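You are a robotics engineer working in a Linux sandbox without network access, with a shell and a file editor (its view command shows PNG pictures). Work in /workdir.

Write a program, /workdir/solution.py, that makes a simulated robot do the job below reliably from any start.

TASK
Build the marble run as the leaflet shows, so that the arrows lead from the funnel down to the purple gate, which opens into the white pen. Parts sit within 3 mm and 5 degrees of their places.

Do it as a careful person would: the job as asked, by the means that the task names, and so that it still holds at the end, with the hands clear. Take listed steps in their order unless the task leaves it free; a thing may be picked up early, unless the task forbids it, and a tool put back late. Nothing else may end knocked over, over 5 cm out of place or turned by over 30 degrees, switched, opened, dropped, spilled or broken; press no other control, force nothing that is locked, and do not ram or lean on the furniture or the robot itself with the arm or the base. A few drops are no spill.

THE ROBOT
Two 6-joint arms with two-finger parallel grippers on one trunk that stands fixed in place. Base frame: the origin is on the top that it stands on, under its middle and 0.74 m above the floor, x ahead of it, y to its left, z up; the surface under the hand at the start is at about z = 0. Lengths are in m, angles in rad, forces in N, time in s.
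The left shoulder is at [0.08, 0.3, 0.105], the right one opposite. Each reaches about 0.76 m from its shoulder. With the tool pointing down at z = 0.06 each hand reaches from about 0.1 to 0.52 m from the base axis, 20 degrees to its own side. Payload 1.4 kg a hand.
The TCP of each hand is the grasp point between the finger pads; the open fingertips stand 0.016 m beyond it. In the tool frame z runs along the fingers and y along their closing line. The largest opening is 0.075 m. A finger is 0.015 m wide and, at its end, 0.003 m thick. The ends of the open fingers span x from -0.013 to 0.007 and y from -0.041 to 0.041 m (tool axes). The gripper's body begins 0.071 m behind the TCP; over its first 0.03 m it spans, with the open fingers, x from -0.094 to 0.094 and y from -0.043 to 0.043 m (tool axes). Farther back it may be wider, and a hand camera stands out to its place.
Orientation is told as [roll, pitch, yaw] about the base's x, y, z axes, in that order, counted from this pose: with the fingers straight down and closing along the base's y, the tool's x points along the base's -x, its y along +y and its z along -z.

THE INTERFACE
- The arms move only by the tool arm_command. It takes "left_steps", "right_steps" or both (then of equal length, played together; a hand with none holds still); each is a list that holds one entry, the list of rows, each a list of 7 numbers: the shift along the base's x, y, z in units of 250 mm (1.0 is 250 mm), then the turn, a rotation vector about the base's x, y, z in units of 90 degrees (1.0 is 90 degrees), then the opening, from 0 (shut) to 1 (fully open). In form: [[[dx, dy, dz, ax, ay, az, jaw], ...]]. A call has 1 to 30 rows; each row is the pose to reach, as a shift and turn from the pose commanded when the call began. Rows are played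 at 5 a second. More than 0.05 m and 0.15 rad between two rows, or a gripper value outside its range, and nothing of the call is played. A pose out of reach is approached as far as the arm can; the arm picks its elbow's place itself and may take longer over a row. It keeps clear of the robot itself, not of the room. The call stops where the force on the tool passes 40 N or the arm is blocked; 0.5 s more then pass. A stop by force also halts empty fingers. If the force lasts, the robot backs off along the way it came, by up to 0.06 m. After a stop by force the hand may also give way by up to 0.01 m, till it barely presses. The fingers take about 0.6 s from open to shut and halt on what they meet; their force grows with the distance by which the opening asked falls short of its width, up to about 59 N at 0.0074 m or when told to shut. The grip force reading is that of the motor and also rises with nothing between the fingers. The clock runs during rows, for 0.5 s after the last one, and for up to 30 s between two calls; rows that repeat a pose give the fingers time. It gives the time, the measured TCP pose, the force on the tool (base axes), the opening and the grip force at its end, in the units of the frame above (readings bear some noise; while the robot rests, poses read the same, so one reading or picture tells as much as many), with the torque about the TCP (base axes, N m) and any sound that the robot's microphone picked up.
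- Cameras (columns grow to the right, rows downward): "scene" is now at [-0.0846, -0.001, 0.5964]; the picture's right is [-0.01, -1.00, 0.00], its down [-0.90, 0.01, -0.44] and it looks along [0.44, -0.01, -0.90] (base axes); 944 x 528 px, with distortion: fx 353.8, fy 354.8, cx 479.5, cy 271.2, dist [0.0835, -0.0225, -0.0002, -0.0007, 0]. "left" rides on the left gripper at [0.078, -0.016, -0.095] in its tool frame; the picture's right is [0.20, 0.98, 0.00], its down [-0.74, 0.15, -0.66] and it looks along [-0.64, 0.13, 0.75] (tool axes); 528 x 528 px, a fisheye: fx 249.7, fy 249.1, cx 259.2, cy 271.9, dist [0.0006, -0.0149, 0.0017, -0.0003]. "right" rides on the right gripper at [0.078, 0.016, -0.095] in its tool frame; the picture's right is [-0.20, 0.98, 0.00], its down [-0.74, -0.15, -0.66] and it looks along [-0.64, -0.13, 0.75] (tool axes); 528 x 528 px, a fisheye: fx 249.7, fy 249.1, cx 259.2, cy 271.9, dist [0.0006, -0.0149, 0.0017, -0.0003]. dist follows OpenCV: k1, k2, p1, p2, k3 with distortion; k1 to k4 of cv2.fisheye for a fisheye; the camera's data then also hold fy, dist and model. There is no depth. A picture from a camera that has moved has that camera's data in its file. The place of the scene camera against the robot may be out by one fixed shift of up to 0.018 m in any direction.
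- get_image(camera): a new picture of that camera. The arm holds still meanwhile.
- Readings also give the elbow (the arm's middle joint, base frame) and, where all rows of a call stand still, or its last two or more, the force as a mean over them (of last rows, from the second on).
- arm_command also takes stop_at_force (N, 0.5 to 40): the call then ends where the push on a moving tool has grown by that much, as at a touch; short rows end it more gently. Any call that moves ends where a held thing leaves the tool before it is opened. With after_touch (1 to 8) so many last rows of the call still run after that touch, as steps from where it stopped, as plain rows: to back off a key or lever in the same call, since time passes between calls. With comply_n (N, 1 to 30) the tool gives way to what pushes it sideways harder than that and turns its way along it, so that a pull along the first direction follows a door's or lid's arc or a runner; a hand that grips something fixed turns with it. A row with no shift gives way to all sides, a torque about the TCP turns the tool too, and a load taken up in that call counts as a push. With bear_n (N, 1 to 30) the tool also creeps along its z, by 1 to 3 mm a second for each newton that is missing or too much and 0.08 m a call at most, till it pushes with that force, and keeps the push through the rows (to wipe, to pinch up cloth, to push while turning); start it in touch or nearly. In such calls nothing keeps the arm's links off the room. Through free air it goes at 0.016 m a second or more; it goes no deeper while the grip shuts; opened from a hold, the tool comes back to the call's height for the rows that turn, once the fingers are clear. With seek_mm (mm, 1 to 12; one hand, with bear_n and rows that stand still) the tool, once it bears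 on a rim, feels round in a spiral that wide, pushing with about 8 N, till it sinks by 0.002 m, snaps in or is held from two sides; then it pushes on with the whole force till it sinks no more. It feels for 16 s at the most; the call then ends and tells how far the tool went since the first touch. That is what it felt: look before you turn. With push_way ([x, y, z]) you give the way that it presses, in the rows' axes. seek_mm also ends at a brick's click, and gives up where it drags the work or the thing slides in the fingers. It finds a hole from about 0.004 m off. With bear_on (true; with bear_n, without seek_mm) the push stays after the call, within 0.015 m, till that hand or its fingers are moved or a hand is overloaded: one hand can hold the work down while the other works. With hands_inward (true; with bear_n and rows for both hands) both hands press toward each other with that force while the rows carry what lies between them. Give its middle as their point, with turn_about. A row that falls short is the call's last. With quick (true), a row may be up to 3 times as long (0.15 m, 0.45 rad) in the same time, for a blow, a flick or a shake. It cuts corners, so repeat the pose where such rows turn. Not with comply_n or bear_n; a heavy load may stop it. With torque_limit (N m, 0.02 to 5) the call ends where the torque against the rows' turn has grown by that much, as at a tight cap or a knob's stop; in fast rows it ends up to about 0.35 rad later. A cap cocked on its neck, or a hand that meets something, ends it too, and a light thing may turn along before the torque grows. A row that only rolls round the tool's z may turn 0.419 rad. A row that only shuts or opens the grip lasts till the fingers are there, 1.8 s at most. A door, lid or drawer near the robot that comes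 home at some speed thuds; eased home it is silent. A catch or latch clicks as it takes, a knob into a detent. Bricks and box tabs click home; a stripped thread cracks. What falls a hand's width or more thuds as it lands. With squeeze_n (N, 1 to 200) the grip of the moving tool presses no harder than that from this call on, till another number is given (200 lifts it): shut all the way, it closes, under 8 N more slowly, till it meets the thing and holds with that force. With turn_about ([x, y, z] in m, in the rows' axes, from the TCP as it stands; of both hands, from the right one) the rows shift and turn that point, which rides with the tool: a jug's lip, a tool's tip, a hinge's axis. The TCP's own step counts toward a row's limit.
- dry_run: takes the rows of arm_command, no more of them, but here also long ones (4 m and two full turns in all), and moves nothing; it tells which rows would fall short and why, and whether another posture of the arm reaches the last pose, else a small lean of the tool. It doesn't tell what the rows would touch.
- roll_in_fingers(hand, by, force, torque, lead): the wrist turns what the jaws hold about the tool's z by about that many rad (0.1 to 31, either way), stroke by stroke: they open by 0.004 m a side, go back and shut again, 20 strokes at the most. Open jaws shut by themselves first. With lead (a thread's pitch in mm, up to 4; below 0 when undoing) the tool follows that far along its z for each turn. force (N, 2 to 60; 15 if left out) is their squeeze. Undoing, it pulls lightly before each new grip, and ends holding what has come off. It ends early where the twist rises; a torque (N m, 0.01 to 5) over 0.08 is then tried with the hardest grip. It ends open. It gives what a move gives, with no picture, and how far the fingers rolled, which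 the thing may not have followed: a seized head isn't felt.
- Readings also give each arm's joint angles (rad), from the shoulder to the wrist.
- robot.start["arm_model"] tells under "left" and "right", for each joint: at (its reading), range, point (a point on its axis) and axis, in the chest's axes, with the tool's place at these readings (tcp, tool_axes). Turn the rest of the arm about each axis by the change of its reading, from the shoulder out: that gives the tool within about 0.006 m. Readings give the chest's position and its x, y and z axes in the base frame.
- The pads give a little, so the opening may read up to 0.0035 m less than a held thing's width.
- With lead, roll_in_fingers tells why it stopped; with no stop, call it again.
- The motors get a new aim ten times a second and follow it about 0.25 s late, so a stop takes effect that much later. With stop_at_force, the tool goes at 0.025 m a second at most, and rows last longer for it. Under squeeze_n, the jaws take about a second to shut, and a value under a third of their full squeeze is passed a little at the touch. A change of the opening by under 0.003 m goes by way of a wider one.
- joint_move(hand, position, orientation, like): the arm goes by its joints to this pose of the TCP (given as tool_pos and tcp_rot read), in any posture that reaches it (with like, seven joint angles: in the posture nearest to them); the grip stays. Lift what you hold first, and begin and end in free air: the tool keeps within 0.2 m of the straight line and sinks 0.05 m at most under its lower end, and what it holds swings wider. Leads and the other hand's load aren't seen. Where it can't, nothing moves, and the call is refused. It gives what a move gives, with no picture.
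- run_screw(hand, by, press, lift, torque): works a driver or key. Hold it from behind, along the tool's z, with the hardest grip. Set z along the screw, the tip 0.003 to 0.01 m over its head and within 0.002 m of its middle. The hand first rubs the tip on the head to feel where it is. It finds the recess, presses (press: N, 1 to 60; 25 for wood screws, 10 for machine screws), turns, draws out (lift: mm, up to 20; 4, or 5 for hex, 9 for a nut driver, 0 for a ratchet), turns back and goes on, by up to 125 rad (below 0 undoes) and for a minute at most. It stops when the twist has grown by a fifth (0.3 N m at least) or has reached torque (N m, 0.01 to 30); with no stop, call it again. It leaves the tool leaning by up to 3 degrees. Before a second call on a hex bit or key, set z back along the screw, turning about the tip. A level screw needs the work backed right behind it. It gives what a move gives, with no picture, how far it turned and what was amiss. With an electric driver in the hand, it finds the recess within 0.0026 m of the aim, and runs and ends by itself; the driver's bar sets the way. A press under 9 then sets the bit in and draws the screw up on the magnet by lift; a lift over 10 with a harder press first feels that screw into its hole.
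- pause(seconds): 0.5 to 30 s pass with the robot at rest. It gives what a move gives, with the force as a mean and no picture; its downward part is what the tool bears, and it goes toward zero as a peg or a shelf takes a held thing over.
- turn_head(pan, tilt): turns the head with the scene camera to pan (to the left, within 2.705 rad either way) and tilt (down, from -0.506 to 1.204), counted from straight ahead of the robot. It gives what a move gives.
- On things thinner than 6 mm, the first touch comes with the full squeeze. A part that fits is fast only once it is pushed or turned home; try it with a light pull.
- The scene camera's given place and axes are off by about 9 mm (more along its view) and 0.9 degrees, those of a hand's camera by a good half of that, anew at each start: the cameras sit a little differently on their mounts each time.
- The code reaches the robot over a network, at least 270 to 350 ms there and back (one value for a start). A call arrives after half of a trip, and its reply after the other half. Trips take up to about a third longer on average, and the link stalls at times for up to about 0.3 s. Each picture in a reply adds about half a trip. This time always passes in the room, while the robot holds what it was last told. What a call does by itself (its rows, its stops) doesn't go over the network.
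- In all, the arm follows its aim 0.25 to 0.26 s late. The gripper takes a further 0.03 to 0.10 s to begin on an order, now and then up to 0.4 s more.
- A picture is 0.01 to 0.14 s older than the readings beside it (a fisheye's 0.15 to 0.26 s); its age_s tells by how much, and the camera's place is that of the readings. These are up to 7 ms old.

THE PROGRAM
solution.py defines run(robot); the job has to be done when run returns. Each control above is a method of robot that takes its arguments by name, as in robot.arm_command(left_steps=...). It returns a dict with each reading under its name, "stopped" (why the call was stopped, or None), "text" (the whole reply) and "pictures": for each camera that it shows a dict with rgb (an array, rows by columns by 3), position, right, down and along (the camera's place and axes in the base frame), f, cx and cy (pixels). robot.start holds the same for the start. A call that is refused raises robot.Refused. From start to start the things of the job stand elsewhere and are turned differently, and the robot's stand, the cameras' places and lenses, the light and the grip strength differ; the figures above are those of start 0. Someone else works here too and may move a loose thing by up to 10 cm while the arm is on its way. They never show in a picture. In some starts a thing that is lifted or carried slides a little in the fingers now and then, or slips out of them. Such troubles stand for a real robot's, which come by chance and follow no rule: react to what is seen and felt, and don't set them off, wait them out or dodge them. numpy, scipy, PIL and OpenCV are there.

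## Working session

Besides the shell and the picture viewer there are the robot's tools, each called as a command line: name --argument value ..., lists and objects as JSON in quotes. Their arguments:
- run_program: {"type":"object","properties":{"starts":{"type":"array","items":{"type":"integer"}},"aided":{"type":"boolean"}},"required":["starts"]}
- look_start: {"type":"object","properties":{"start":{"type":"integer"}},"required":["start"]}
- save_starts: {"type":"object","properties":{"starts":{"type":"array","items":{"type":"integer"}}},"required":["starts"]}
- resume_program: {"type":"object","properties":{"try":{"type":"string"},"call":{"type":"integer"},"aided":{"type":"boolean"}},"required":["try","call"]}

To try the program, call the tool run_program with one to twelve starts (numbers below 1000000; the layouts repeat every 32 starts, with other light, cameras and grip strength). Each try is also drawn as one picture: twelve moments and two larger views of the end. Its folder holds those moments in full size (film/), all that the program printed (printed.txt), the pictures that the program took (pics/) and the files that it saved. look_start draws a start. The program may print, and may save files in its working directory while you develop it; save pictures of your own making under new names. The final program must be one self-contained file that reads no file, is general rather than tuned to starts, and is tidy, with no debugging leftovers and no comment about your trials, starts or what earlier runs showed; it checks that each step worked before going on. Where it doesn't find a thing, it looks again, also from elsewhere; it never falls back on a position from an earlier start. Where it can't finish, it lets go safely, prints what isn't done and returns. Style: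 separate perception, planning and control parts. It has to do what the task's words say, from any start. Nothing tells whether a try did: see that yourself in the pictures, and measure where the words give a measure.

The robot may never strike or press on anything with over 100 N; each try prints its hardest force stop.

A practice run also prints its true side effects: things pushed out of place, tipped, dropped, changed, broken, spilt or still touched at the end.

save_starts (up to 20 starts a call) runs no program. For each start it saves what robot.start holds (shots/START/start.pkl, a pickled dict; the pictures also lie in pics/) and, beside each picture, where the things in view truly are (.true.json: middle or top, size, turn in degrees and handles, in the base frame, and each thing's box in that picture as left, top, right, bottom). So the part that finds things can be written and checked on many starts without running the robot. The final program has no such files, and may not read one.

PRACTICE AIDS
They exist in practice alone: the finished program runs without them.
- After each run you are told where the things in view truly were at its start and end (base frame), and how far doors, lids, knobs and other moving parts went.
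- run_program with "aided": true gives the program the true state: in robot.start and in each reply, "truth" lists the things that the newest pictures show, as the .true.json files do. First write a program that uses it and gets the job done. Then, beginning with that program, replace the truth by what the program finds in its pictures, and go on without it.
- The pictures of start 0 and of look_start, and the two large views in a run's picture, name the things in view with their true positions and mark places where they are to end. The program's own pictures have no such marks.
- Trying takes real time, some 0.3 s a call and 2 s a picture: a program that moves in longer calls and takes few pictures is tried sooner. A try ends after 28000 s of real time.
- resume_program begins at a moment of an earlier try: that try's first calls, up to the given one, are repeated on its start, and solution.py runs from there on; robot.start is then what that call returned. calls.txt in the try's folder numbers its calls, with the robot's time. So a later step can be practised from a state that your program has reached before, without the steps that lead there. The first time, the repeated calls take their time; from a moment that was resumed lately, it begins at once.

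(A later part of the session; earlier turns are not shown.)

```bash
cd /workdir/dev; cat src/70_job.py
```

```text
# ======================================================================================
# The job
# ======================================================================================

IN_HAND = spread((1.5, 0.3, 1.5), (0.7, 2.0, 0.7))  # in the hand's axes, after a grip or a carry
NUDGE = spread((1.5, 1.5, 0), (0, 0, 1.0))          # of a loose thing, between two visits
HOVER = SPIGOT + 5 * MM
SEATING_PUSH = -20.0 * UP
SEAT_SEARCH = MM * np.array([(0, 0, 0), (0, 0, 0)] + circle(1.6, 0)[::2])
GATE_TOLERANCE = 2.5 * DEG
MAX_SETBACKS = 30

# Swing of each parked arm, then the head's pan and tilt; between them they show the whole table.
OUTLOOKS = ((0.0, 0.0, 1.0), (-0.5, 0.0, 1.0), (-0.5, 0.6, 1.0), (-0.5, -0.6, 1.0), (0.7, 0.0, 1.15))


class Job:
    def __init__(self, robot):
        self.robot = robot
        self.world = World(robot.start)
        self.planner = Planner(self.world)
        self.arms = {hand: Arm(robot, hand) for hand in self.world.hands.values()}
        self.slots = [Slot(PARTS[name], storey, pegs) for storey, step in enumerate(DESIGN) for name, pegs in step]
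        self.calibrated = set()
        self.head = None

    # ---- looking ----

    def picture(self, camera):
        return self.world.take_in(camera, self.robot.get_image(camera=camera)["pictures"][camera])

    def look(self, hand):
        return self.world.fit(self.picture(hand.name))

    def scene(self, outlook):
        swing, *head = outlook
        for hand in self.arms:
            self.park(hand, swing * SIDE[hand.name])
        if head != self.head:
            self.robot.turn_head(pan=head[0], tilt=head[1])
            self.head = head
        return self.picture("scene")

    def forget(self, thing):
        self.world.things.remove(thing)
        for slot in self.slots:
            if slot.part is thing:
                slot.part = None

    def survey(self):
        """Brings the belief up to date with the table, looking from elsewhere for what is missing."""
        world = self.world
        for outlook in OUTLOOKS:
            sight = self.scene(outlook)
            if not world.things:
                world.table_y = table_edges(sight.picture, inverse(sight.camera.pose))
            else:
                world.fit(sight)
            for thing in [thing for thing in world.things if sight.denies(thing) and thing.kind in PARTS.values()]:
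                print(f"The {thing.kind.name} is no longer where it was.")
                self.forget(thing)
            world.complete(sight)
            if not set(world.missing()) - {DISH}:
                break
        for hand in self.arms:
            self.park(hand)

    def look_at(self, hand, point, distance, earlier):
        """Takes a look with a hand's camera from a side not yet in earlier; None if there is no such view."""
        margin = (15 if hand in self.calibrated else 45) * MM
        joints = self.planner.vantage(hand, point, distance, margin, earlier)
        path = None if joints is None else self.planner.route(hand, joints, FULL_OPENING)
        if path is None:
            return None
        self.arms[hand].set_opening(FULL_OPENING)
        self.arms[hand].follow(path)
        earlier.append(hand.camera.pose[:3, 3])
        return self.look(hand)

    def calibrate(self, hand):
        """Learns where a hand truly is from a few looks at known things, before it comes near any."""
        if hand not in self.calibrated:
            parts = sorted((thing for thing in self.world.things if thing.kind in PARTS.values()),
                           key=lambda thing: length(thing.pose[:2, 3] - [0.32, 0.2 * SIDE[hand.name]]))
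            earlier = []
            for thing in [parts[0], self.world.board, parts[1], parts[2]]:
                self.look_at(hand, thing.pose[:3, 3], 0.1, earlier)
            self.calibrated.add(hand)

    def inspect(self, thing, turn_doubt):
        """Looks at a chute or the gate from near by until it is sure which way it points."""
        point, earlier = thing.pose[:3, 3] + 20 * MM * UP, []
        hand = min(self.arms, key=lambda hand: abs(length(point - ARM_FOOT[hand.name]) - 0.3))
        self.calibrate(hand)
        for _ in range(5):
            thing.blur(NUDGE * (thing.parent is None))
            sight = self.look_at(hand, point, 0.06, earlier)
            if sight is None or sight.denies(thing):
                raise Setback(f"the {thing.kind.name} is not to be seen where it was")
            self.world.judge_heading(sight, thing)
            self.world.fit(sight)
            if thing.heading_known and thing.doubt[5] < turn_doubt:
                break
        thing.heading_known = True

    # ---- moving ----

    def travel(self, hand, joints, load=None):
        path = self.planner.route(hand, joints, max(hand.width, self.arms[hand].opening), load)
        if path is None:
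            raise Setback(f"no free way for the {hand.name} arm")
        self.arms[hand].follow(path)

    def park(self, hand, swing=0.0):
        parked = PARKED + [swing, 0, 0, 0, 0, 0]
        if np.abs(hand.joints - parked).max() > 0.05:
            self.travel(hand, parked)
        self.arms[hand].get_in_step()

    def unfold(self):
        """Raises both arms from their start, out of the scene camera's view."""
        for hand, arm in self.arms.items():
            arm.get_in_step()
            for goal in (np.r_[hand.joints[0], PARKED[1:]], PARKED):
                arm.follow(np.linspace(hand.joints, goal, 2 + int(np.abs(goal - hand.joints).max() / 0.08))[1:])

    # ---- one carry ----

    def choose_hold(self, hand, thing, holds, width, on_tower):
        choice = self.planner.best_hold(hand, thing, holds, width, on_tower)
        if choice is None:
            raise Setback(f"the {hand.name} hand has no room at the {thing.kind.name}")
        return choice

    def take(self, move):
        hand, thing, arm = move.hand, move.thing, self.arms[move.hand]
        hold, way = self.choose_hold(hand, thing, (thing.pose @ move.grasp)[None], move.width, False)
        arm.set_opening(way.opening(move.width))
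        self.travel(hand, hand.solve(way.entry(hold)))
        thing.blur(NUDGE)
        for _ in range(3):
            if not self.look(hand).confirms(thing):
                raise Setback(f"the {thing.kind.name} is not where it was")
            hold = thing.pose @ move.grasp
            if miss(hand.pose, way.entry(hold)) < 6 * MM:
                break
            arm.reach(way.entry(hold), 2 * MM)
        arm.reach(way.entry(hold), 3 * MM, tries=2)
        arm.reach(hold, 1.5 * MM)
        if miss(hand.pose, hold) > 5 * MM:
            raise Setback(f"the fingers did not get around the {thing.kind.name}")
        grasp = inverse(thing.pose) @ hand.pose
        arm.set_opening(0.0)
        if abs(hand.width - move.width + 1.5 * MM) > 3 * MM:
            raise Setback(f"the fingers did not close on the {thing.kind.name}")
        local, yaw_doubt = inverse(grasp), thing.doubt[5]
        local[1, 3] = inverse(move.grasp)[1, 3]
        thing.attach(hand, local, IN_HAND)
        thing.blur(np.r_[0, 0, 0, 0, 0, yaw_doubt * (not thing.kind.round)], local[:3, :3])
        arm.straight(shifted(hand.pose, way.lift(False)))
        self.check_load(hand, thing)

    def check_load(self, hand, thing, doubt=1.0):
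        """Sees how a part lies in the fingers now."""
        thing.blur(doubt * IN_HAND)
        if hand.width < 10 * MM or not self.look(hand).confirms(thing):
            raise Setback(f"the {thing.kind.name} is not in the fingers as it should be")

    def seat_of(self, slot):
        """The pose in which a part sits on the spigots below its slot, as they really stand."""
        pose = self.world.board.pose @ slot.on_board
        if slot.storey == 0:
            return pose
        below = [next(other for other in self.slots if other.storey == slot.storey - 1 and peg in other.pegs)
                 for peg in slot.pegs]
        spigots = np.array([carry(other.part.pose, np.array([[other.kind.sockets[other.pegs.index(peg)], 0, STOREY]]))[0]
                            for peg, other in zip(slot.pegs, below)])
        run = spigots[-1] - spigots[0]
        return upright(*spigots.mean(0), np.arctan2(run[1], run[0]) if len(spigots) > 1 else yaw_of(pose))

    def bring(self, move):
        """Carries the held part over its goal; gives the turn of a round part there, and the way."""
        hand, thing, on_tower = move.hand, move.thing, move.slot is not None
        goal = self.seat_of(move.slot) if on_tower else move.goal
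        turns = upright(0, 0, 0, (yaw_of(move.goal) - yaw_of(goal) + AROUND) if thing.kind.round else np.zeros(1))
        hold, way = self.choose_hold(hand, thing, goal @ turns @ inverse(thing.local), move.width, on_tower)
        turn = inverse(goal) @ hold @ thing.local
        self.travel(hand, hand.solve(shifted(hold, way.lift(on_tower))), thing)
        self.check_load(hand, thing)
        return turn, way

    def put_down(self, move):
        hand, thing, arm = move.hand, move.thing, self.arms[move.hand]
        turn, way = self.bring(move)
        hold = move.goal @ turn @ inverse(thing.local)
        arm.reach(shifted(hold, 5 * MM * UP), 2 * MM)
        arm.straight(hold, 4 * MM, push=-3.0 * UP)
        self.let_go(move, way, None, upright(*thing.pose[:2, 3], 0, yaw_of(thing.pose)))
        if not self.look(hand).confirms(thing):
            raise Setback(f"the {thing.kind.name} did not stay where it was put")

    def lower_on(self, arm, thing, seat, weights):
        """Lowers a part in small steps, kept over its spigots, till it is on them; False where it meets a rim."""
        bias, owed, waited = arm.bias, 0.0, 0
        for _ in range(30):
            *aside, height = thing.pose[:3, 3] - seat[:3, 3]
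            if height < SPIGOT - 4.5 * MM:
                return True
            if owed > 5.5 * MM:
                break
            astray = np.hypot(length(np.array(aside)), weights[5] * wrap(yaw_of(thing.pose) - yaw_of(seat)))
            if astray > 0.7 * MM and height > SPIGOT - 0.5 * MM and waited < 4 and arm.nudge(
                    thing.pose, shifted(seat, max(height, SPIGOT + 1.5 * MM) * UP), weights):
                waited += 1
            else:
                arm.nudge(thing.pose, shifted(seat, (height - 2 * MM) * UP), np.r_[1, 1, 1.5, weights[3:]])
                owed, waited = max(0.0, 0.8 * owed + thing.pose[2, 3] - seat[2, 3] - height + 2 * MM), 0
        arm.bias = bias
        return False

    def seat(self, move):
        hand, thing, slot, arm = move.hand, move.thing, move.slot, self.arms[move.hand]
        turn, way = self.bring(move)
        weights = np.array([1, 1, 0.4, 0.03, 0.03, 0.012 if thing.kind.round else max(0.03, *thing.kind.sockets)])
        for aside in SEAT_SEARCH:
            for _ in range(3):
                arm.reach(shifted(self.seat_of(slot) @ turn, HOVER * UP), 1.0 * MM, weights, thing.local)
                self.check_load(hand, thing, 0.5)
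                if length(weights * pose_step(thing.pose, shifted(self.seat_of(slot) @ turn, HOVER * UP))) < 1.8 * MM:
                    break
            seat = shifted(self.seat_of(slot) @ turn, aside)
            if self.lower_on(arm, thing, seat, weights):
                arm.straight(seat @ inverse(thing.local), 4 * MM, push=SEATING_PUSH)
                arm.relax()
                self.check_load(hand, thing)
                if self.gap_under(thing, slot) < 1.5 * MM:
                    break
            arm.straight(shifted(hand.pose, (seat[2, 3] + HOVER + 2 * MM - thing.pose[2, 3]) * UP), 6 * MM)
            self.check_load(hand, thing)
        else:
            raise Setback(f"the {thing.kind.name} would not go on to its spigot")
        pose = self.seat_of(slot) @ turn
        if thing.kind.headings and len(slot.pegs) == 1:
            pose = upright(*pose[:3, 3], yaw_of(thing.pose))
        self.let_go(move, way, self.world.board, pose)
        self.world.board.blur(spread((0.5, 0.5, 0), (0, 0, 0.2)))
        if not self.look(hand).confirms(thing):
            raise Setback(f"the {thing.kind.name} did not stay in its place")
        slot.part = thing

    def gap_under(self, thing, slot):
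        sockets = np.array([[x, 0, 0] for x in thing.kind.sockets])
        return (carry(thing.pose, sockets) - carry(self.seat_of(slot), sockets))[:, 2].max()

    def let_go(self, move, way, parent, pose):
        hand, thing, arm = move.hand, move.thing, self.arms[move.hand]
        arm.relax()
        arm.set_opening(way.opening(move.width))
        if parent:
            turn_doubt = 3.0 if thing.kind.headings and len(thing.kind.sockets) == 1 else 0.15
            thing.attach(parent, inverse(parent.pose) @ pose, spread(0.3, (0.3, 0.3, turn_doubt)))
        else:
            thing.attach(None, pose, 1.5 * NUDGE)
        arm.straight(way.entry(hand.pose))

    # ---- the whole ----

    def open_slots(self):
        """The unfilled slots of the lowest storey that has any."""
        empty = [slot for slot in self.slots if slot.part is None]
        return [slot for slot in empty if slot.storey == empty[0].storey]

    def advance(self, slots):
        for thing in [thing for slot in slots for thing in self.world.all_of(slot.kind) if not thing.heading_known]:
            return self.inspect(thing, 3.0 * DEG)
        move = self.planner.next_move(slots)
        if move is None:
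            raise Setback("no way to go on with the " + ", ".join(map(str, slots)))
        if move.hand not in self.calibrated:
            return self.calibrate(move.hand)
        self.take(move)
        if move.slot:
            self.seat(move)
        else:
            self.put_down(move)

    def run(self):
        self.unfold()
        self.survey()
        while slots := self.open_slots():
            self.advance(slots)
            self.survey()


def run(robot):
    Job(robot).run()
```

```bash
cd /workdir/dev; cat src/10_shape.py src/20_kit.py src/25_arm.py src/28_room.py
```

```text
# ======================================================================================
# Models: shapes
# ======================================================================================

COLOURS = ("none", "red", "orange", "brown", "tan", "yellow", "green", "blue", "purple",
           "white", "cream", "black", "hole")
COLOUR = {name: index for index, name in enumerate(COLOURS)}
INK = COLOUR["white"], COLOUR["black"]
EDGE_SPACING = 1.5 * MM


class Shape:
    """A union of upright truncated cones and convex hulls, each of one colour.

    cones: (colour, x, y, z0, z1, r0, r1); hulls: (colour, corners).
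    """

    def __init__(self, cones=(), hulls=()):
        self.cones = np.array([cone[1:] for cone in cones], float).reshape(-1, 6)
        self.colours = np.array([COLOUR[solid[0]] for solid in (*cones, *hulls)])
        rings = sorted({(x, y, z, r) for x, y, z0, z1, r0, r1 in self.cones for z, r in ((z0, r0), (z1, r1))})
        edges = [self._ring(*ring) for ring in rings]
        self.planes = []
        for _, corners in hulls:
            planes, creases = self._hull(np.array(corners, float))
            self.planes.append(planes)
            edges += [self._line(*crease) for crease in creases]
        self.points, self.tangents = (np.concatenate(column) for column in zip(*edges))
        self.middle = (self.points.min(0) + self.points.max(0)) / 2
        self.reach = length(self.points - self.middle).max() + MM

    @staticmethod
    def _ring(x, y, z, radius):
        angle = np.linspace(0, 2 * np.pi, max(6, int(2 * np.pi * radius / EDGE_SPACING)), endpoint=False)
        cos, sin, zero = np.cos(angle), np.sin(angle), 0 * angle
        return np.c_[x + radius * cos, y + radius * sin, z + zero], np.c_[-sin, cos, zero]

    @staticmethod
    def _line(start, end):
        count = max(1, int(length(end - start) / EDGE_SPACING))
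        along = (np.arange(count)[:, None] + 0.5) / count
        return start + along * (end - start), np.tile(unit(end - start), (count, 1))

    @staticmethod
    def _hull(corners):
        hull = ConvexHull(corners)
        creases = [corners[np.delete(face, k)] for i, face in enumerate(hull.simplices)
                   for k, j in enumerate(hull.neighbors[i])
                   if i < j and hull.equations[i, :3] @ hull.equations[j, :3] < 0.9999]
        return np.unique(hull.equations.round(8), axis=0), creases

    def edges(self, eye):
        """Points and tangents of all edges, with the cones' flanks as seen from eye."""
        edges = [(self.points, self.tangents)]
        for x, y, z0, z1, r0, r1 in self.cones:
            cos = (r0 + (r1 - r0) * (eye[2] - z0) / (z1 - z0)) / max(np.hypot(eye[0] - x, eye[1] - y), 1e-6)
            if abs(cos) < 1 and z1 - z0 > MM:
                for angle in np.arctan2(eye[1] - y, eye[0] - x) + np.arccos(cos) * np.array([-1, 1]):
                    out = np.array([np.cos(angle), np.sin(angle), 0])
                    edges.append(self._line(np.array([x, y, z0]) + r0 * out, np.array([x, y, z1]) + r1 * out))
        return (np.concatenate(column) for column in zip(*edges))

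    def cast(self, eye, rays):
        """Distance to, and colour of, what unit rays from eye meet first (inf if nothing)."""
        with np.errstate(divide="ignore", invalid="ignore"):
            hits = np.column_stack([self._cast_cones(eye, rays)]
                                   + [self._cast_hull(planes, eye, rays) for planes in self.planes])
        return hits.min(1), self.colours[hits.argmin(1)]

    def _cast_cones(self, eye, rays):
        x, y, z0, z1, r0, r1 = self.cones.T
        ex, ey, (dx, dy, dz) = eye[0] - x, eye[1] - y, rays.T[:, :, None]
        slope = (r1 - r0) / (z1 - z0)
        radius = r0 + slope * (eye[2] - z0)
        a = dx * dx + dy * dy - (slope * dz) ** 2
        b = ex * dx + ey * dy - radius * slope * dz
        root = np.sqrt(b * b - a * (ex * ex + ey * ey - radius * radius))
        first = np.full(a.shape, np.inf)
        for t in ((-b - root) / a, (-b + root) / a):
            z = eye[2] + t * dz
            first = np.where((t > 0) & (t < first) & (z >= z0) & (z <= z1), t, first)
        for z, r in ((z0, r0), (z1, r1)):
            t = (z - eye[2]) / dz
            first = np.where((t > 0) & (t < first) & ((ex + t * dx) ** 2 + (ey + t * dy) ** 2 <= r * r), t, first)
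        return first

    @staticmethod
    def _cast_hull(planes, eye, rays):
        rate = rays @ planes[:, :3].T + 1e-12
        t = -(planes[:, :3] @ eye + planes[:, 3]) / rate
        enter, leave = np.where(rate < 0, t, -np.inf).max(1), np.where(rate > 0, t, np.inf).min(1)
        return np.where((enter < leave) & (enter > 0), enter, np.inf)


def box(colour, xs, ys, zs):
    return colour, np.array(list(itertools.product(xs, ys, zs))) * MM


def lathe(colour, profile, x=0.0, y=0.0):
    """Cones of a turned body; profile lists (height, radius) upward, in mm."""
    return [(colour, *(MM * np.array([x, y, z0, z1, r0, r1])))
            for (z0, r0), (z1, r1) in zip(profile, profile[1:]) if z1 > z0]


# ======================================================================================
# Models: the kit and the leaflet's design (sizes in mm)
# ======================================================================================

STOREY = 38 * MM
SPIGOT = 11 * MM
FIRST_FOOT = 21 * MM
PEGS = {"A": (-77.5, 58.45), "B": (57.5, 58.45), "C": (-10.0, -58.45)}
LEAFLET_LEAN = 27 * DEG

# The leaflet's steps, one storey each. A chute's arrow runs from its first peg to its second;
# the gate's spout points along the board's x, into the pen.
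DESIGN = (
    (("gate", "C"), ("tube", "A"), ("tube", "B")),
    (("blue chute", "BC"), ("tube", "A")),
    (("green chute", "AB"), ("tube", "C")),
    (("yellow chute", "CA"), ("tube", "B")),
    (("red chute", "BC"), ("tube", "A")),
    (("roof", "A"), ("roof", "C"), ("funnel", "B")),
)


@dataclass(eq=False)
class Kind:
    """A sort of thing, with its origin in the middle of its foot."""
    name: str
    shape: Shape
    blocks: list           # room taken: x, y, half length, half width, corner radius, z0, z1
    probes: dict           # colour: points that show it from any side
    search_turns: np.ndarray = field(default_factory=lambda: np.zeros(1))
    headings: tuple = ()   # turns that only a detail (arrow, spout) tells apart
    sockets: tuple = (0,)  # their places along x
    grip_width: float = 44 * MM
    grip_height: float = 24 * MM
    top_grip_width: float = 44 * MM
    top_grip_height: float = 40 * MM

    @property
    def colour(self):
        return COLOURS[self.shape.colours[0]]

    @property
    def round(self):
        return len(self.search_turns) == 1 and not self.headings


def circle(radius, z, x=0.0, y=0.0):
    return [(x + radius * np.cos(angle), y + radius * np.sin(angle), z) for angle in np.arange(8) * np.pi / 4]


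def tube_cones(colour, x=0.0):
    return (lathe(colour, [(0, 21.9), (37, 21.9), (37, 16.4), (46.7, 16.4), (48.8, 14.8)], x)
            + lathe("hole", [(48.7, 11.4), (48.82, 11.4)], x))


def tube_blocks(x=0.0):
    return [(x, 0, 0, 0, 22, 0, 37), (x, 0, 0, 0, 16.5, 37, 49)]


def tube_probes(x=0.0):
    return circle(18, 3, x) + circle(18, 35, x)


def arrow(colour, place):
    """Two thin hulls; place maps (along, across, lift) to the chute's axes."""
    shaft, head = [(-22, -2.7), (-22, 2.7), (4, -2.7), (4, 2.7)], [(4, -7), (4, 7), (22, 0)]
    return [(colour, MM * np.array([place(u, v, lift) for u, v in corners for lift in (0, 0.1)]))
            for corners in (shaft, head)]


def chute(colour):
    ink = "black" if colour == "yellow" else "white"
    hulls = [box(colour, (-52, 52), ys, zs)
             for ys, zs in (((-13.9, -10), (6, 28.6)), ((10, 13.9), (6, 28.6)), ((-10, 10), (6.1, 18)))]
    hulls += arrow(ink, lambda u, v, lift: (u, v, 18 + lift))
    hulls += arrow(ink, lambda u, v, lift: (u, 13.9 + lift, 16.7 + v))
    hulls += arrow(ink, lambda u, v, lift: (u, -13.9 - lift, 16.7 + v))
    channel = [(x, y, 26) for x in (-35, -12, 12, 35) for y in (-11, 11)]
    return Kind(colour + " chute", Shape(tube_cones(colour, -67.5) + tube_cones(colour, 67.5), hulls),
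                tube_blocks(-67.5) + tube_blocks(67.5) + [(0, 0, 50, 14, 0, 6, 29)],
                {colour: tube_probes(-67.5) + tube_probes(67.5) + channel},
                np.arange(36) * 5 * DEG, (0, np.pi), (-67.5 * MM, 67.5 * MM), 28 * MM, 18 * MM)


def gate():
    spout = [(x, y, z) for y in (-8.4, 8.4) for x, z in ((29, 12.5), (29, 14.5), (18, 14), (18, 17))]
    return Kind("gate", Shape(tube_cones("purple"), [("purple", MM * np.array(spout))]),
                tube_blocks() + [(24, 0, 5, 8.5, 0, 12, 17)], {"purple": tube_probes()},
                headings=tuple(np.arange(36) * 10 * DEG), grip_height=27 * MM)


def board():
    cones = [cone for x in (-95, 95) for y in (-77, 77) for cone in lathe("brown", [(0, 20), (18, 20), (20, 18.5)], x, y)]
    cones += [cone for x, y in PEGS.values() for cone in lathe("tan", [(20, 16), (30, 16), (32, 15.4)], x, y)]
    hulls = [("brown", np.r_[box("", (-x, x), (-y, y), (0, 18))[1], box("", (-u, u), (-v, v), (20,))[1]])
             for x, y, u, v in ((115, 77, 113.5, 77), (95, 97, 95, 95.5))]
    hulls += [box("white", xs, ys, (20, 29.6)) for xs, ys in (
        ((16, 101), (-89.9, -86.4)), ((16, 101), (-30.8, -27.3)), ((16, 19.5), (-89.9, -27.3)), ((97.5, 101), (-89.9, -27.3)))]
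    rim = ([(x, y, 20) for x in np.linspace(-90, 90, 6) for y in (-92, 88)]
           + [(x, y, 20) for x in (-108, 108) for y in np.linspace(-70, 70, 5)])
    return Kind("board", Shape(cones, hulls),
                [(0, 0, 95, 77, 20, 0, 20), (58.5, -58.5, 42.5, 31.5, 0, 20, 30)]
                + [(x, y, 0, 0, 16.5, 20, 32) for x, y in PEGS.values()],
                {"brown": rim, "tan": [point for x, y in PEGS.values() for point in circle(10, 32, x, y)]},
                np.arange(90) * 4 * DEG)


def leaflet():
    """The sheet faces its own -y; it is known by the brown boards drawn on it."""
    def on_sheet(u, v):
        return u, v * np.sin(LEAFLET_LEAN), v * np.cos(LEAFLET_LEAN)

    corners = [on_sheet(u, v) for u in (-210, 210) for v in (0, 303)] + [(u, 190, 0) for u in (-210, 210)]
    drawn = [(-186, 188), (-150, 203), (-132, 200), (-108, 176), (-52, 185), (-30, 170), (30, 180), (52, 167),
             (104, 175), (132, 165), (188, 172), (-188, 30), (-130, 38), (-106, 30), (-52, 38), (-18, 32),
             (58, 50), (94, 30), (94, 60), (140, 80), (186, 70), (186, 108), (120, 28)]
    steps = [(0, on_sheet(0, v)[1] + 20, 210, 20, 0, 0, on_sheet(0, v + 38)[2]) for v in range(0, 300, 38)]
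    return Kind("leaflet", Shape([], [("white", MM * np.array(corners))]), steps,
                {"brown": [on_sheet(*point) for point in drawn]}, np.arange(-130, -49, 2) * DEG)


def dish():
    corners = [point for x in (-23, 23) for y in (-23, 23) for z in (0, 22) for point in circle(12, z, x, y)]
    return Kind("dish", Shape([], [("brown", MM * np.array(corners))]), [(0, 0, 25, 25, 12, 0, 23)],
                {"brown": [(x, y, 20) for x in (-27, 0, 27) for y in (-27, 0, 27) if x or y]}, np.arange(9) * 10 * DEG)


FULL_OPENING = 75 * MM
BOARD, LEAFLET, DISH = board(), leaflet(), dish()
PARTS = {kind.name: kind for kind in (
    *map(chute, ("red", "green", "blue", "yellow")),
    gate(),
    Kind("tube", Shape(tube_cones("tan")), tube_blocks(), {"tan": tube_probes()}),
    Kind("roof", Shape(lathe("orange", [(0, 21.9), (16.5, 21.9), (40.5, 4.3)])),
         [(0, 0, 0, 0, 22, 0, 22), (0, 0, 0, 0, 14, 22, 42)],
         {"orange": circle(18, 3) + circle(18, 15) + circle(3, 35)}, grip_height=15 * MM, top_grip_height=19 * MM),
    Kind("funnel", Shape(lathe("cream", [(0, 21.9), (19.5, 21.9), (31.8, 29.3), (42, 29.3)])
                         + lathe("hole", [(41.9, 25.8), (42.02, 25.8)])),
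         [(0, 0, 0, 0, 22, 0, 20), (0, 0, 0, 0, 29.5, 20, 42)], {},
         grip_width=59 * MM, grip_height=35 * MM, top_grip_width=59 * MM, top_grip_height=43 * MM),
)}

EXPECTED = Counter([BOARD, LEAFLET] + [PARTS[name] for name in PARTS for step in DESIGN for used, _ in step if used == name] + [DISH])


@dataclass(eq=False)
class Slot:
    """The place of one part in the design; part is what has been seated there."""
    kind: Kind
    storey: int
    pegs: str
    part: object = None

    @property
    def on_board(self):
        ends = MM * np.array([PEGS[peg] for peg in self.pegs])
        run = ends[-1] - ends[0]
        return upright(*ends.mean(0), FIRST_FOOT + self.storey * STOREY, np.arctan2(run[1], run[0]))

    def __str__(self):
        return f"{self.kind.name} on {'-'.join(self.pegs)} in storey {self.storey + 1}"


# ======================================================================================
# Models: the arms
# ======================================================================================
# The hand's axes have z up the wrist, y along the closing line and x away from the camera.
# Joints are counted from the pose with the upper arm upright and the fingers down.

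ARM_FOOT = {hand: np.array([0.06, 0.3 * SIDE[hand], 0.105]) for hand in HANDS}
LINKS = ((2, (0.02, 0, 0)), (1, (0, 0, 0.264)), (1, (0.245, 0, 0.06)), (1, (0, 0, -0.074)),
         (0, (0, 0, 0)), (2, (-0.044, 0, -0.1663)))  # axis of the joint, then the link beyond it
JOINT_LOW = np.array([-2.58, -1.535, -1.536, -3.106, -1.535, -2.059])
JOINT_HIGH = np.array([2.58, 2.059, 1.483, -0.036, 1.535, 2.059])
STIFFNESS = np.array([80.0, 80.0, 80.0, 10.0, 10.0, 10.0])       # N m per rad
FRICTION_LAG = np.array([3.6, 10.5, 4.3, 3.8, 3.6, 4.0]) * 1e-3  # a joint stops this short of its aim
BACKLASH = np.array([2.2, 0.4, 0.3, 0.2, 0.75, 0.9]) * 1e-3
PARKED = np.array([0.0, -0.5, -0.35, -0.25, 0.0, 0.0])


def tool_pose(readings, hand):
    return frame(Rotation.from_euler("xyz", readings[hand + "_tcp_rot"]).as_matrix(), readings[hand + "_tool_pos"])


def link_poses(joints):
    """Poses (..., 7, 4, 4) of the six joints and the hand, from the arm's foot."""
    turn, place = np.broadcast_to(np.eye(3), joints.shape[:-1] + (3, 3)), np.zeros(joints.shape[:-1] + (3,))
    poses = []
    for (axis, link), angle in zip(LINKS, np.moveaxis(joints, -1, 0)):
        turn = turn @ axis_turn(axis, angle)
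        poses.append(frame(turn, place))
        place = place + turn @ link
    return np.stack(poses + [frame(turn, place)], -3)


def solve_joints(pose):
    """The joints that give hand poses, from the arm's foot; nan where these are out of reach."""
    (_, (offset, _, _)), (_, (_, _, upper)), (_, (run, _, rise)), (_, (_, _, drop)), _, (_, tool) = LINKS
    wrist = pose[..., :3, 3] - pose[..., :3, :3] @ tool
    swing = np.arctan2(wrist[..., 1], wrist[..., 0])
    turn = axis_turn(2, -swing) @ pose[..., :3, :3]
    pitch = np.arctan2(turn[..., 0, 2], turn[..., 2, 2])
    out = np.hypot(wrist[..., 0], wrist[..., 1]) - offset - drop * np.sin(pitch)
    up = wrist[..., 2] - drop * np.cos(pitch)
    fore = np.hypot(run, rise)
    with np.errstate(invalid="ignore"):
        bend = np.arccos((out * out + up * up - upper * upper - fore * fore) / (2 * upper * fore))
    shoulder = np.arctan2(out, up) - np.arctan2(fore * np.sin(bend), upper + fore * np.cos(bend))
    elbow = bend - np.arctan2(run, rise)
    return np.stack([swing, shoulder, elbow, pitch - shoulder - elbow, -np.arcsin(np.clip(turn[..., 1, 2], -1, 1)),
                     np.arctan2(turn[..., 1, 0], turn[..., 1, 1])], -1)


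def joint_twists(poses):
    """Twists (6 x 6; the origin's velocity, then the turn) that the joints give to the hand."""
    axes = np.array([pose[:3, axis] for pose, (axis, _) in zip(poses, LINKS)])
    return np.r_[np.cross(poses[:6, :3, 3], axes).T, axes.T]


def finger_shape(side):
    knee = [(27.4, 0, 13.8), (27.4, 2.5, 13.8), (-6.8, 0, 13.8), (-6.8, 7.1, 13.8)]
    tip = [(x, y, -13.8) for x in (-6.3, 5.8) for y in (0, 2.5)]
    root = [(31.1, 0, 20), (44.2, 0, 56), (44.2, 14, 56)] + [(-6.8, y, z) for y in (0, 22.5) for z in (51.4, 56)]
    return Shape([], [("black", MM * np.array(knee + end) * [1, side, 1]) for end in (tip, root)])


FINGERS = {side: finger_shape(side) for side in (1, -1)}
GRIPPER_BODY = Shape(lathe("black", [(90, 32), (200, 32)], 44), [box("black", (-12, 80), (-62, 62), (50, 92))])

# Balls (x, y, z, radius; mm) that cover a finger, from its inner face, and the rest of the hand.
FINGER_BALLS = MM * np.array([(-4, 2, -13, 3), (4, 2, -13, 3), (-3, 3, -2, 4), (10, 3, -2, 4), (-2, 4, 14, 5),
                              (22, 3, 14, 5), (0, 8, 32, 8), (28, 6, 32, 7), (4, 11, 53, 12), (33, 10, 53, 11)])
HAND_BALLS = MM * np.array([(x, y, 88, 21) for x in (8, 42, 76) for y in (-28, 0, 28)]
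                           + [(44, 0, 125, 36), (44, 0, 166, 40), (-5, 0, 135, 18), (-45, 0, 120, 20)])
CAMERA_BALL = MM * np.array([0, 0, -12, 25])  # in the camera's axes
NOMINAL_CAMERA_BALL = MM * np.array([-86, 0, 104, 40])  # in the hand's, wide enough for either side
ARM_BALLS = ((3, (0, 0, 0), 0.042), (2, (0.17, 0, 0.055), 0.04), (2, (0.09, 0, 0.045), 0.055),
             (2, (0, 0, 0), 0.06), (1, (0, 0, 0.18), 0.05))  # joint, place in its axes, radius
UPPER_ARM_RADIUS = 0.04


def finger_balls(opening):
    return np.concatenate([(FINGER_BALLS + [0, opening / 2, 0, 0]) * [1, side, 1, 1] for side in (1, -1)])


# What stands on the table of the robot itself, as blocks in the base frame: feet and camera mast.
ROBOT_BLOCKS = ([block for y in (-300, 300) for block in ((60, y, 36, 100, 0, 0, 8), (60, y, 0, 0, 58, 0, 145))]
                + [(5, 0, 0, 0, 52, 0, 50), (-10, 0, 15, 0, 30, 0, 250), (-45, 0, 45, 0, 40, 250, 700)])


# ======================================================================================
# Models: the room that things take
# ======================================================================================

class Room:
    """Rounded blocks, in groups that each have a pose."""
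    HORIZON = 60 * MM  # wider gaps are not told apart

    def __init__(self, groups=()):
        self.groups = []
        for blocks, pose in groups:
            self.add(blocks, pose)

    def add(self, blocks, pose=np.eye(4)):
        blocks = MM * np.array(blocks, float)
        x, y, half_x, half_y, radius, z0, z1 = blocks.T
        low = (x - half_x - radius).min(), (y - half_y - radius).min(), z0.min()
        high = (x + half_x + radius).max(), (y + half_y + radius).max(), z1.max()
        corners = carry(pose, np.array(list(itertools.product(*zip(low, high)))))
        self.groups.append((blocks, inverse(pose), corners.min(0), corners.max(0)))

    def gaps(self, centres, radii=0.0):
        """The gap between each ball (..., 3) and the nearest block; negative where they overlap."""
        points, radii = centres.reshape(-1, 3), np.broadcast_to(radii, centres.shape[:-1]).ravel()
        gaps = np.full(len(points), self.HORIZON)
        reach = radii + self.HORIZON
        for blocks, view, low, high in self.groups:
            near = np.flatnonzero((points[:, 1] + reach > low[1]) & (points[:, 1] - reach < high[1]))
            near = near[((points[near] + reach[near, None] > low) & (points[near] - reach[near, None] < high)).all(1)]
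            x, y, z = carry(view, points[near]).T
            for middle_x, middle_y, half_x, half_y, radius, z0, z1 in blocks if len(near) else ():
                out_x, out_y = np.abs(x - middle_x) - half_x, np.abs(y - middle_y) - half_y
                level = outside(out_x, out_y) - radius
                gaps[near] = np.minimum(gaps[near], outside(level, np.maximum(z0 - z, z - z1)) - radii[near])
        return gaps.reshape(centres.shape[:-1])

    def holds(self, kind, pose):
        """Whether a thing at that pose would lie well inside what is here already."""
        return self.gaps(carry(pose, kind.shape.points[::5])).min() < -6 * MM


def outside(first, second):
    """Signed distance from a corner, given the signed distances from its two faces."""
    return np.hypot(np.maximum(first, 0), np.maximum(second, 0)) + np.minimum(np.maximum(first, second), 0)
```

```bash
cd /workdir/dev; cat src/30_picture.py src/33_search.py
```

```text
# ======================================================================================
# Perception: pictures
# ======================================================================================

# Hue in degrees (rising, then falling flank) and saturation (rising, then falling flank).
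COLOUR_RANGE = {
    "red": (-20, -10, 10, 14, 0.25, 0.40, 2.0, 3.0),
    "orange": (10, 14, 25, 28, 0.52, 0.64, 2.0, 3.0),
    "brown": (8, 13, 26, 30, 0.16, 0.27, 0.66, 0.76),
    "tan": (25, 29, 38, 41, 0.22, 0.33, 0.80, 1.10),
    "yellow": (35, 39, 50, 58, 0.42, 0.58, 2.0, 3.0),
    "green": (80, 100, 150, 170, 0.18, 0.32, 2.0, 3.0),
    "blue": (195, 210, 240, 249, 0.18, 0.32, 2.0, 3.0),
    "purple": (243, 252, 285, 300, 0.18, 0.32, 2.0, 3.0),
}
ANY_EDGE = 0.15  # the worth of a nearby edge whose colours do not suit, as under glare
FISHEYE_RIM = 1.05
GAMMA = 2.2


def likeness(colour, rgb):
    """How well white-balanced values (the table is 1) match a named colour, from 0 to 1."""
    hsv = cv2.cvtColor(np.ascontiguousarray(rgb, np.float32).reshape(-1, 1, 3), cv2.COLOR_RGB2HSV)
    hue, saturation, value = np.moveaxis(hsv.reshape(rgb.shape), -1, 0)
    if colour in COLOUR_RANGE:
        h0, h1, h2, h3, s0, s1, s2, s3 = COLOUR_RANGE[colour]
        hue = (hue + 40) % 360 - 40
        return (ramp(hue, h0, h1) * ramp(hue, h3, h2) * ramp(saturation, s0, s1) * ramp(saturation, s3, s2)
                * ramp(value, 0.04, 0.10))
    if colour == "black":
        return ramp(value, 0.75, 0.55) * ramp(saturation * value, 0.22, 0.12)
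    return ramp(saturation, 0.42, 0.26) * ramp(value, 0.25, 0.45)


class Picture:
    """A picture with its lens; pose is the camera's pose as reported."""

    def __init__(self, data):
        self.rgb = data["rgb"].astype(np.float32)
        self.light = None
        self.height, self.width = self.rgb.shape[:2]
        self.focal = np.array([data["f"], data["fy"]])
        self.centre = np.array([data["cx"], data["cy"]])
        self.dist = np.asarray(data["dist"], float)
        self.fisheye = data["model"] == "fisheye"
        axes = np.column_stack([data["right"], data["down"], data["along"]])
        self.pose = frame(Rotation.from_matrix(axes).as_matrix(), data["position"])
        self._maps = {}

    def balance(self, white):
        self.rgb = self.rgb / np.float32(white)
        self.light = self.rgb ** GAMMA

    def project(self, points):
        """Pixels of points given in the camera's axes."""
        x, y, z = np.moveaxis(points, -1, 0)
        if self.fisheye:
            rho = np.hypot(x, y) + 1e-12
            theta = np.arctan2(rho, z)
            scale = theta * np.polyval(np.r_[self.dist[::-1], 1], theta * theta) / rho
            x, y = x * scale, y * scale
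        else:
            k1, k2, p1, p2, k3 = self.dist
            x, y = x / np.maximum(z, 1e-3), y / np.maximum(z, 1e-3)
            r2 = np.minimum(x * x + y * y, 3.2)
            scale = 1 + r2 * (k1 + r2 * (k2 + r2 * k3))
            x, y = (x * scale + 2 * p1 * x * y + p2 * (r2 + 2 * x * x),
                    y * scale + 2 * p2 * x * y + p1 * (r2 + 2 * y * y))
        return np.stack([x, y], -1) * self.focal + self.centre

    def slopes(self, points):
        """Derivatives (n x 2 x 3) of the pixels by the points."""
        steps = 1e-6 * np.eye(3)
        return np.swapaxes(self.project(points[:, None] + steps) - self.project(points)[:, None], 1, 2) / 1e-6

    def shows(self, points, margin=3):
        pixels = self.project(points)
        inside = (pixels > margin).all(-1) & (pixels < np.array([self.width, self.height]) - 1 - margin).all(-1)
        rim = FISHEYE_RIM - margin / self.focal[0] if self.fisheye else 1.1
        return inside & (points[..., 2] > np.cos(rim) * length(points))

    def sample(self, pixels, layer=None):
        """The picture, or a layer of its size, at pixels (any shape, then 2)."""
        layer = self.rgb if layer is None else layer
        flat = pixels.reshape(-1, 2).astype(np.float32)
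        rows = np.pad(flat, ((0, -len(flat) % 1024 or 1024), (0, 0))).reshape(-1, 1024, 2)
        values = cv2.remap(layer, rows, None, cv2.INTER_LINEAR, borderMode=cv2.BORDER_REPLICATE)
        return values.reshape(-1, *layer.shape[2:])[:len(flat)].reshape(pixels.shape[:-1] + layer.shape[2:])

    def colour_map(self, colour):
        if colour not in self._maps:
            self._maps[colour] = likeness(colour, cv2.GaussianBlur(self.rgb, (0, 0), 0.7)).astype(np.float32)
        return self._maps[colour]


def table_grey(values):
    """The table's colour, from values (n x 3) of which most show the table."""
    top = values.max(1)
    values = values[(top - values.min(1) <= 0.25 * top) & (top >= 0.45 * np.percentile(top, 90))]
    if len(values) < 20:
        return None
    low, high = np.percentile(values.sum(1), [40, 90])
    return np.median(values[(values.sum(1) >= low) & (values.sum(1) <= high)], 0)


def cast(bodies, rays):
    """Distance, colour and body index of what the rays of a camera meet first.

    bodies: (shape, pose in the camera's axes).
    """
    depth, colour, owner = np.full(len(rays), np.inf), np.zeros(len(rays), int), np.full(len(rays), -1)
    for index, (shape, pose) in enumerate(bodies):
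        middle = pose[:3, :3] @ shape.middle + pose[:3, 3]
        along = rays @ middle
        near = np.flatnonzero((middle @ middle - along ** 2 < shape.reach ** 2) & (along > -shape.reach))
        if len(near):
            distance, met = shape.cast(inverse(pose)[:3, 3], rays[near] @ pose[:3, :3])
            first = distance < depth[near]
            depth[near[first]], colour[near[first]], owner[near[first]] = distance[first], met[first], index
    return depth, colour, owner


@dataclass
class Outline:
    """Points on the colour borders that a set of bodies should show."""
    body: np.ndarray      # index of the body
    point: np.ndarray     # in that body's axes
    normal: np.ndarray    # in the picture, from the inner to the outer colour
    inner: np.ndarray
    outer: np.ndarray

    def __getitem__(self, keep):
        return Outline(*(column[keep] for column in vars(self).values()))

    def __len__(self):
        return len(self.body)

    def seen_from(self, poses):
        """The points in the camera's axes, for the bodies' poses in those axes."""
        poses = np.asarray(poses)[self.body]
        return np.einsum("nij,nj->ni", poses[:, :3, :3], self.point) + poses[:, :3, 3]


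def outline(picture, bodies, wanted, spacing=3.0):
    """The visible colour borders of the wanted bodies, a point about every spacing pixels."""
    found = [(np.zeros(0, int), np.zeros((0, 3)), np.zeros((0, 3)), np.zeros((0, 3)))]
    for index in wanted:
        shape, pose = bodies[index]
        eye = inverse(pose)[:3, 3]
        points, tangents = shape.edges(eye)
        share = np.minimum(1, EDGE_SPACING * picture.focal[0] / length(points - eye) / spacing)
        keep = np.diff(np.floor(np.cumsum(share)), prepend=0) > 0
        found.append((np.full(keep.sum(), index), points[keep], carry(pose, points[keep]),
                      tangents[keep] @ pose[:3, :3].T))
    body, point, spot, tangent = (np.concatenate(column) for column in zip(*found))
    keep = picture.shows(spot) & (length(np.cross(unit(spot), tangent)) > 0.2)
    keep[keep] = cast(bodies, unit(spot[keep]))[0] > length(spot[keep]) - 0.3 * MM
    body, point, spot, tangent = body[keep], point[keep], spot[keep], tangent[keep]
    across = unit(np.cross(spot, tangent))
    sides = np.concatenate([unit(unit(spot) + sign * 4e-4 * across) for sign in (-1, 1)])
    depth, colour, owner = (column.reshape(2, -1) for column in cast(bodies, sides))
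    own = np.where(owner == body, np.abs(depth - length(spot)), np.inf)
    inner = np.where(own.max(0) < 3 * MM, colour.argmax(0), own.argmin(0))
    rows = np.arange(len(body))
    slopes = picture.slopes(spot)
    along = unit(np.einsum("nij,nj->ni", slopes, tangent))
    normal = np.c_[-along[:, 1], along[:, 0]]
    normal *= (np.sign(np.einsum("ni,nij,nj->n", normal, slopes, across)) * (1 - 2 * inner))[:, None]
    result = Outline(body, point, normal, colour[inner, rows], colour[1 - inner, rows])
    return result[(own.min(0) < 6 * MM) & (result.inner != result.outer)]


def border_match(inner, outer, inside, outside):
    """How well the values on the two sides of a border suit the colours expected there."""
    brighter = (outside.sum(-1) - inside.sum(-1)) / (outside.sum(-1) + inside.sum(-1) + 0.05)
    if inner == "hole":
        return likeness(outer, outside) * ramp(brighter, 0.04, 0.16)
    if inner == "black":
        return likeness(inner, inside) * ramp(brighter, 0.05, 0.25)
    if inner in ("white", "cream") and outer in COLOUR_RANGE:
        return likeness(inner, inside) * likeness(outer, outside)
    if inner in ("white", "cream"):
        return likeness(inner, inside)
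    own = likeness(inner, inside)
    return own * ramp(own - likeness(inner, outside), 0.1, 0.7)


def border_matches(borders, inside, outside):
    """border_match for each border point; the values' first axis runs over these points."""
    match = np.zeros(inside.shape[:-1])
    for inner, outer in set(zip(borders.inner, borders.outer)):
        rows = (borders.inner == inner) & (borders.outer == outer)
        match[rows] = border_match(COLOURS[inner], COLOURS[outer], inside[rows], outside[rows])
    return match


def find_edges(picture, borders, pixels, spans):
    """Looks along each normal, spans pixels either way; gives the edge's offset and quality."""
    widest = int(np.ceil(spans.max()))
    steps = np.arange(-widest - 3, widest + 4)
    light = picture.sample(pixels[:, None] + steps[:, None] * borders.normal[:, None], picture.light)
    profile, grey = light ** (1 / GAMMA), light.mean(-1, keepdims=True)
    tones = np.concatenate([0.6 * grey, light - grey], -1)
    change = length(tones[:, 2:] - tones[:, :-2])[:, 1:-1]
    before, here, after = change[:, :-2], change[:, 1:-1], change[:, 2:]
    contrast = here / GAMMA / (0.02 + grey[:, 1:-5, 0] + grey[:, 5:-1, 0])
    away = steps[3:-3] / spans[:, None]
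    match = np.maximum(border_matches(borders, profile[:, 1:-5], profile[:, 5:-1]), ANY_EDGE * (spans[:, None] < 4))
    quality = match * ramp(contrast, 0.008, 0.04) * ((here >= before) & (here > after) & (np.abs(away) <= 1))
    rows, best = np.arange(len(pixels)), (quality * np.sqrt(contrast) * np.exp(-0.5 * away ** 2)).argmax(1)
    before, here, after = before[rows, best], here[rows, best], after[rows, best]
    fine = 0.5 * (after - before) / np.maximum(2 * here - before - after, 1e-6)
    return best - widest + np.clip(fine, -0.5, 0.5), quality[rows, best]


# ======================================================================================
# Perception: searching a picture for things
# ======================================================================================

CELL = 4 * MM


class Overhead:
    """A picture laid over a rectangle of the table; view is the base frame in the camera's axes."""

    def __init__(self, picture, view, x_range, y_range):
        self.picture, self.view = picture, view
        self.xs, self.ys = np.arange(*x_range, CELL), np.arange(*y_range, CELL)
        self._pixels = {}

    def sample(self, layer, height):
        """A layer of the picture at a height over the table; 0 where that is out of view."""
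        level = round(height / CELL)
        if level not in self._pixels:
            grid = np.stack(np.broadcast_arrays(self.xs[:, None], self.ys, level * CELL), -1)
            points = grid @ self.view[:3, :3].T + self.view[:3, 3]
            self._pixels[level] = self.picture.project(points), self.picture.shows(points)
        pixels, shown = self._pixels[level]
        return self.picture.sample(pixels, layer) * shown

    def peaks(self, score, least):
        """Cells of the local maxima, the best first."""
        score = cv2.GaussianBlur(score, (0, 0), 1.0)
        cells = np.argwhere((score >= cv2.dilate(score, np.ones((9, 9)))) & (score > least))
        return cells[np.argsort(-score[tuple(cells.T)])]


def slid(layer, shift):
    """The layer as read at a shift (x, y; m) from each cell."""
    matrix = np.float32([[1, 0, -shift[1] / CELL], [0, 1, -shift[0] / CELL]])
    return cv2.warpAffine(layer, matrix, layer.shape[::-1])


def colour_seeds(overhead, kind, rest, turns):
    """Poses at which the kind's probes fall on its colours, the best first."""
    probes = {colour: carry(rest, MM * np.array(points, float)) for colour, points in kind.probes.items()}
    layers = {(colour, z): overhead.sample(overhead.picture.colour_map(colour), z)
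              for colour, points in probes.items() for z in set(points[:, 2])}
    best = np.zeros((len(overhead.xs), len(overhead.ys)), np.float32)
    best_turn = np.zeros(best.shape)
    for turn in turns:
        fills = [sum(slid(layers[colour, point[2]], point) for point in points @ axis_turn(2, turn).T) / len(points)
                 for colour, points in probes.items()]
        fill = np.prod(fills, 0) ** (1 / len(fills))
        best_turn[fill > best] = turn
        best = np.maximum(best, fill)
    return [upright(overhead.xs[i], overhead.ys[j], 0, best_turn[i, j]) @ rest for i, j in overhead.peaks(best, 0.4)]


def rim_seeds(overhead, radius, height):
    """Poses at which a bright, colourless ring lies at that height, the best first."""
    picture = overhead.picture
    bright = overhead.sample(np.log(picture.rgb.min(-1) + 0.05), height)
    pale = overhead.sample(picture.colour_map("cream"), height)
    score = np.zeros_like(bright)
    for way in np.array(circle(1, 0) + [point @ axis_turn(2, np.pi / 8) for point in circle(1, 0)]):
        rim, inside, outside = (slid(bright, (radius + extra) * way) for extra in (0, -8 * MM, 8 * MM))
        score += slid(pale, radius * way) * (ramp(rim - inside, -0.02, 0.1) + ramp(rim - outside, -0.02, 0.1)) / 32
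    return [upright(overhead.xs[i], overhead.ys[j]) for i, j in overhead.peaks(score, 0.35)]


def polish(picture, view, kind, pose, others, plane=np.eye(3), turns=1):
    """Slides and turns a pose in the x-y plane of some axes to where the outline suits best.

    Gives the score there, the pose, and the score where it began.
    """
    first = None
    for step, count in ((3 * MM, 4), (1 * MM, 2)):
        body = kind.shape, view @ pose
        borders = outline(picture, [body] + others, [0])
        if len(borders) < max(10, 0.3 * len(outline(picture, [body], [0]))):
            return 0.0, pose, 0.0
        borders = borders[~np.isin(borders.inner, INK)]
        shifts = step * np.arange(-count, count + 1)
        plain = kind.round and abs(pose[:3, 2] @ plane[:, 2]) > 0.99
        x, y, turn = np.array(list(itertools.product(shifts, shifts, [0] if plain else step / 0.07 * np.arange(-turns, turns + 1)))).T
        middle = frame(plane, carry(pose, kind.shape.middle[None])[0])
        trials = middle @ upright(x, y, 0, turn) @ inverse(middle) @ pose
        pixels = picture.project(np.swapaxes(carry(view @ trials, borders.point), 0, 1))
        side = max(1.3, 0.6 * step * picture.focal[0] / length(body[1][:3, 3])) * borders.normal[:, None]
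        inside, outside = picture.sample(pixels - side), picture.sample(pixels + side)
        contrast = ramp(length(inside - outside) / (length(inside + outside) + 0.05), 0.005, 0.05)
        scores = (border_matches(borders, inside, outside) * contrast).mean(0)
        first = scores[len(scores) // 2] if first is None else first
        score, pose = scores.max(), trials[scores.argmax()]
    return score, pose, first


def table_edges(picture, view):
    """The y at which the grey table ends on the right and on the left, as far as is seen."""
    overhead = Overhead(picture, view, (0.0, 0.7), (-1.1, 1.1))
    red, green, blue = (overhead.sample(np.ascontiguousarray(picture.rgb[..., k]), 0) for k in range(3))
    top = np.max([red, green, blue], 0)
    tint = (top - np.min([red, green, blue], 0)) / (top + 1e-3)
    grey = ((tint < 0.07) & (top > 0.45)).sum(0) / np.maximum((top > 0.45).sum(0), 20)
    edges = []
    for side in (-1, 1):
        beyond = np.flatnonzero(overhead.ys * side > 0.33)[::side]
        edges.append(overhead.ys[beyond[np.cumsum(grey[beyond] - 0.35).argmax()]])
    return tuple(edges)


def heading_scores(picture, kind, pose, others):
    """For each of the kind's headings, the area (mm^2) of the picture that agrees with it."""
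    spacing = 1.25
    middle = carry(pose, np.array([[0, 0, 0.02]]))[0]
    across = np.linalg.svd(middle[None])[2][1:]
    grid = MM * np.array(list(itertools.product(np.arange(-34, 34, spacing), repeat=2)))
    points = middle + grid @ across
    points = points[picture.shows(points) & (cast(others, unit(points))[0] > length(middle))]
    own = np.array([np.isin(cast([(kind.shape, pose @ upright(0, 0, 0, turn))], unit(points))[1],
                            [COLOUR[kind.colour], COLOUR["hole"]]) for turn in kind.headings])
    if own.all(0).sum() < 50:
        return np.zeros(len(own))
    light = picture.sample(picture.project(points), picture.light)
    chroma = light - light.mean(1, keepdims=True)
    usual = np.median(chroma[own.all(0)], 0)
    return own @ (np.clip(chroma @ usual / (usual @ usual + 1e-9), 0, 1.2) - 0.5) * spacing ** 2
```

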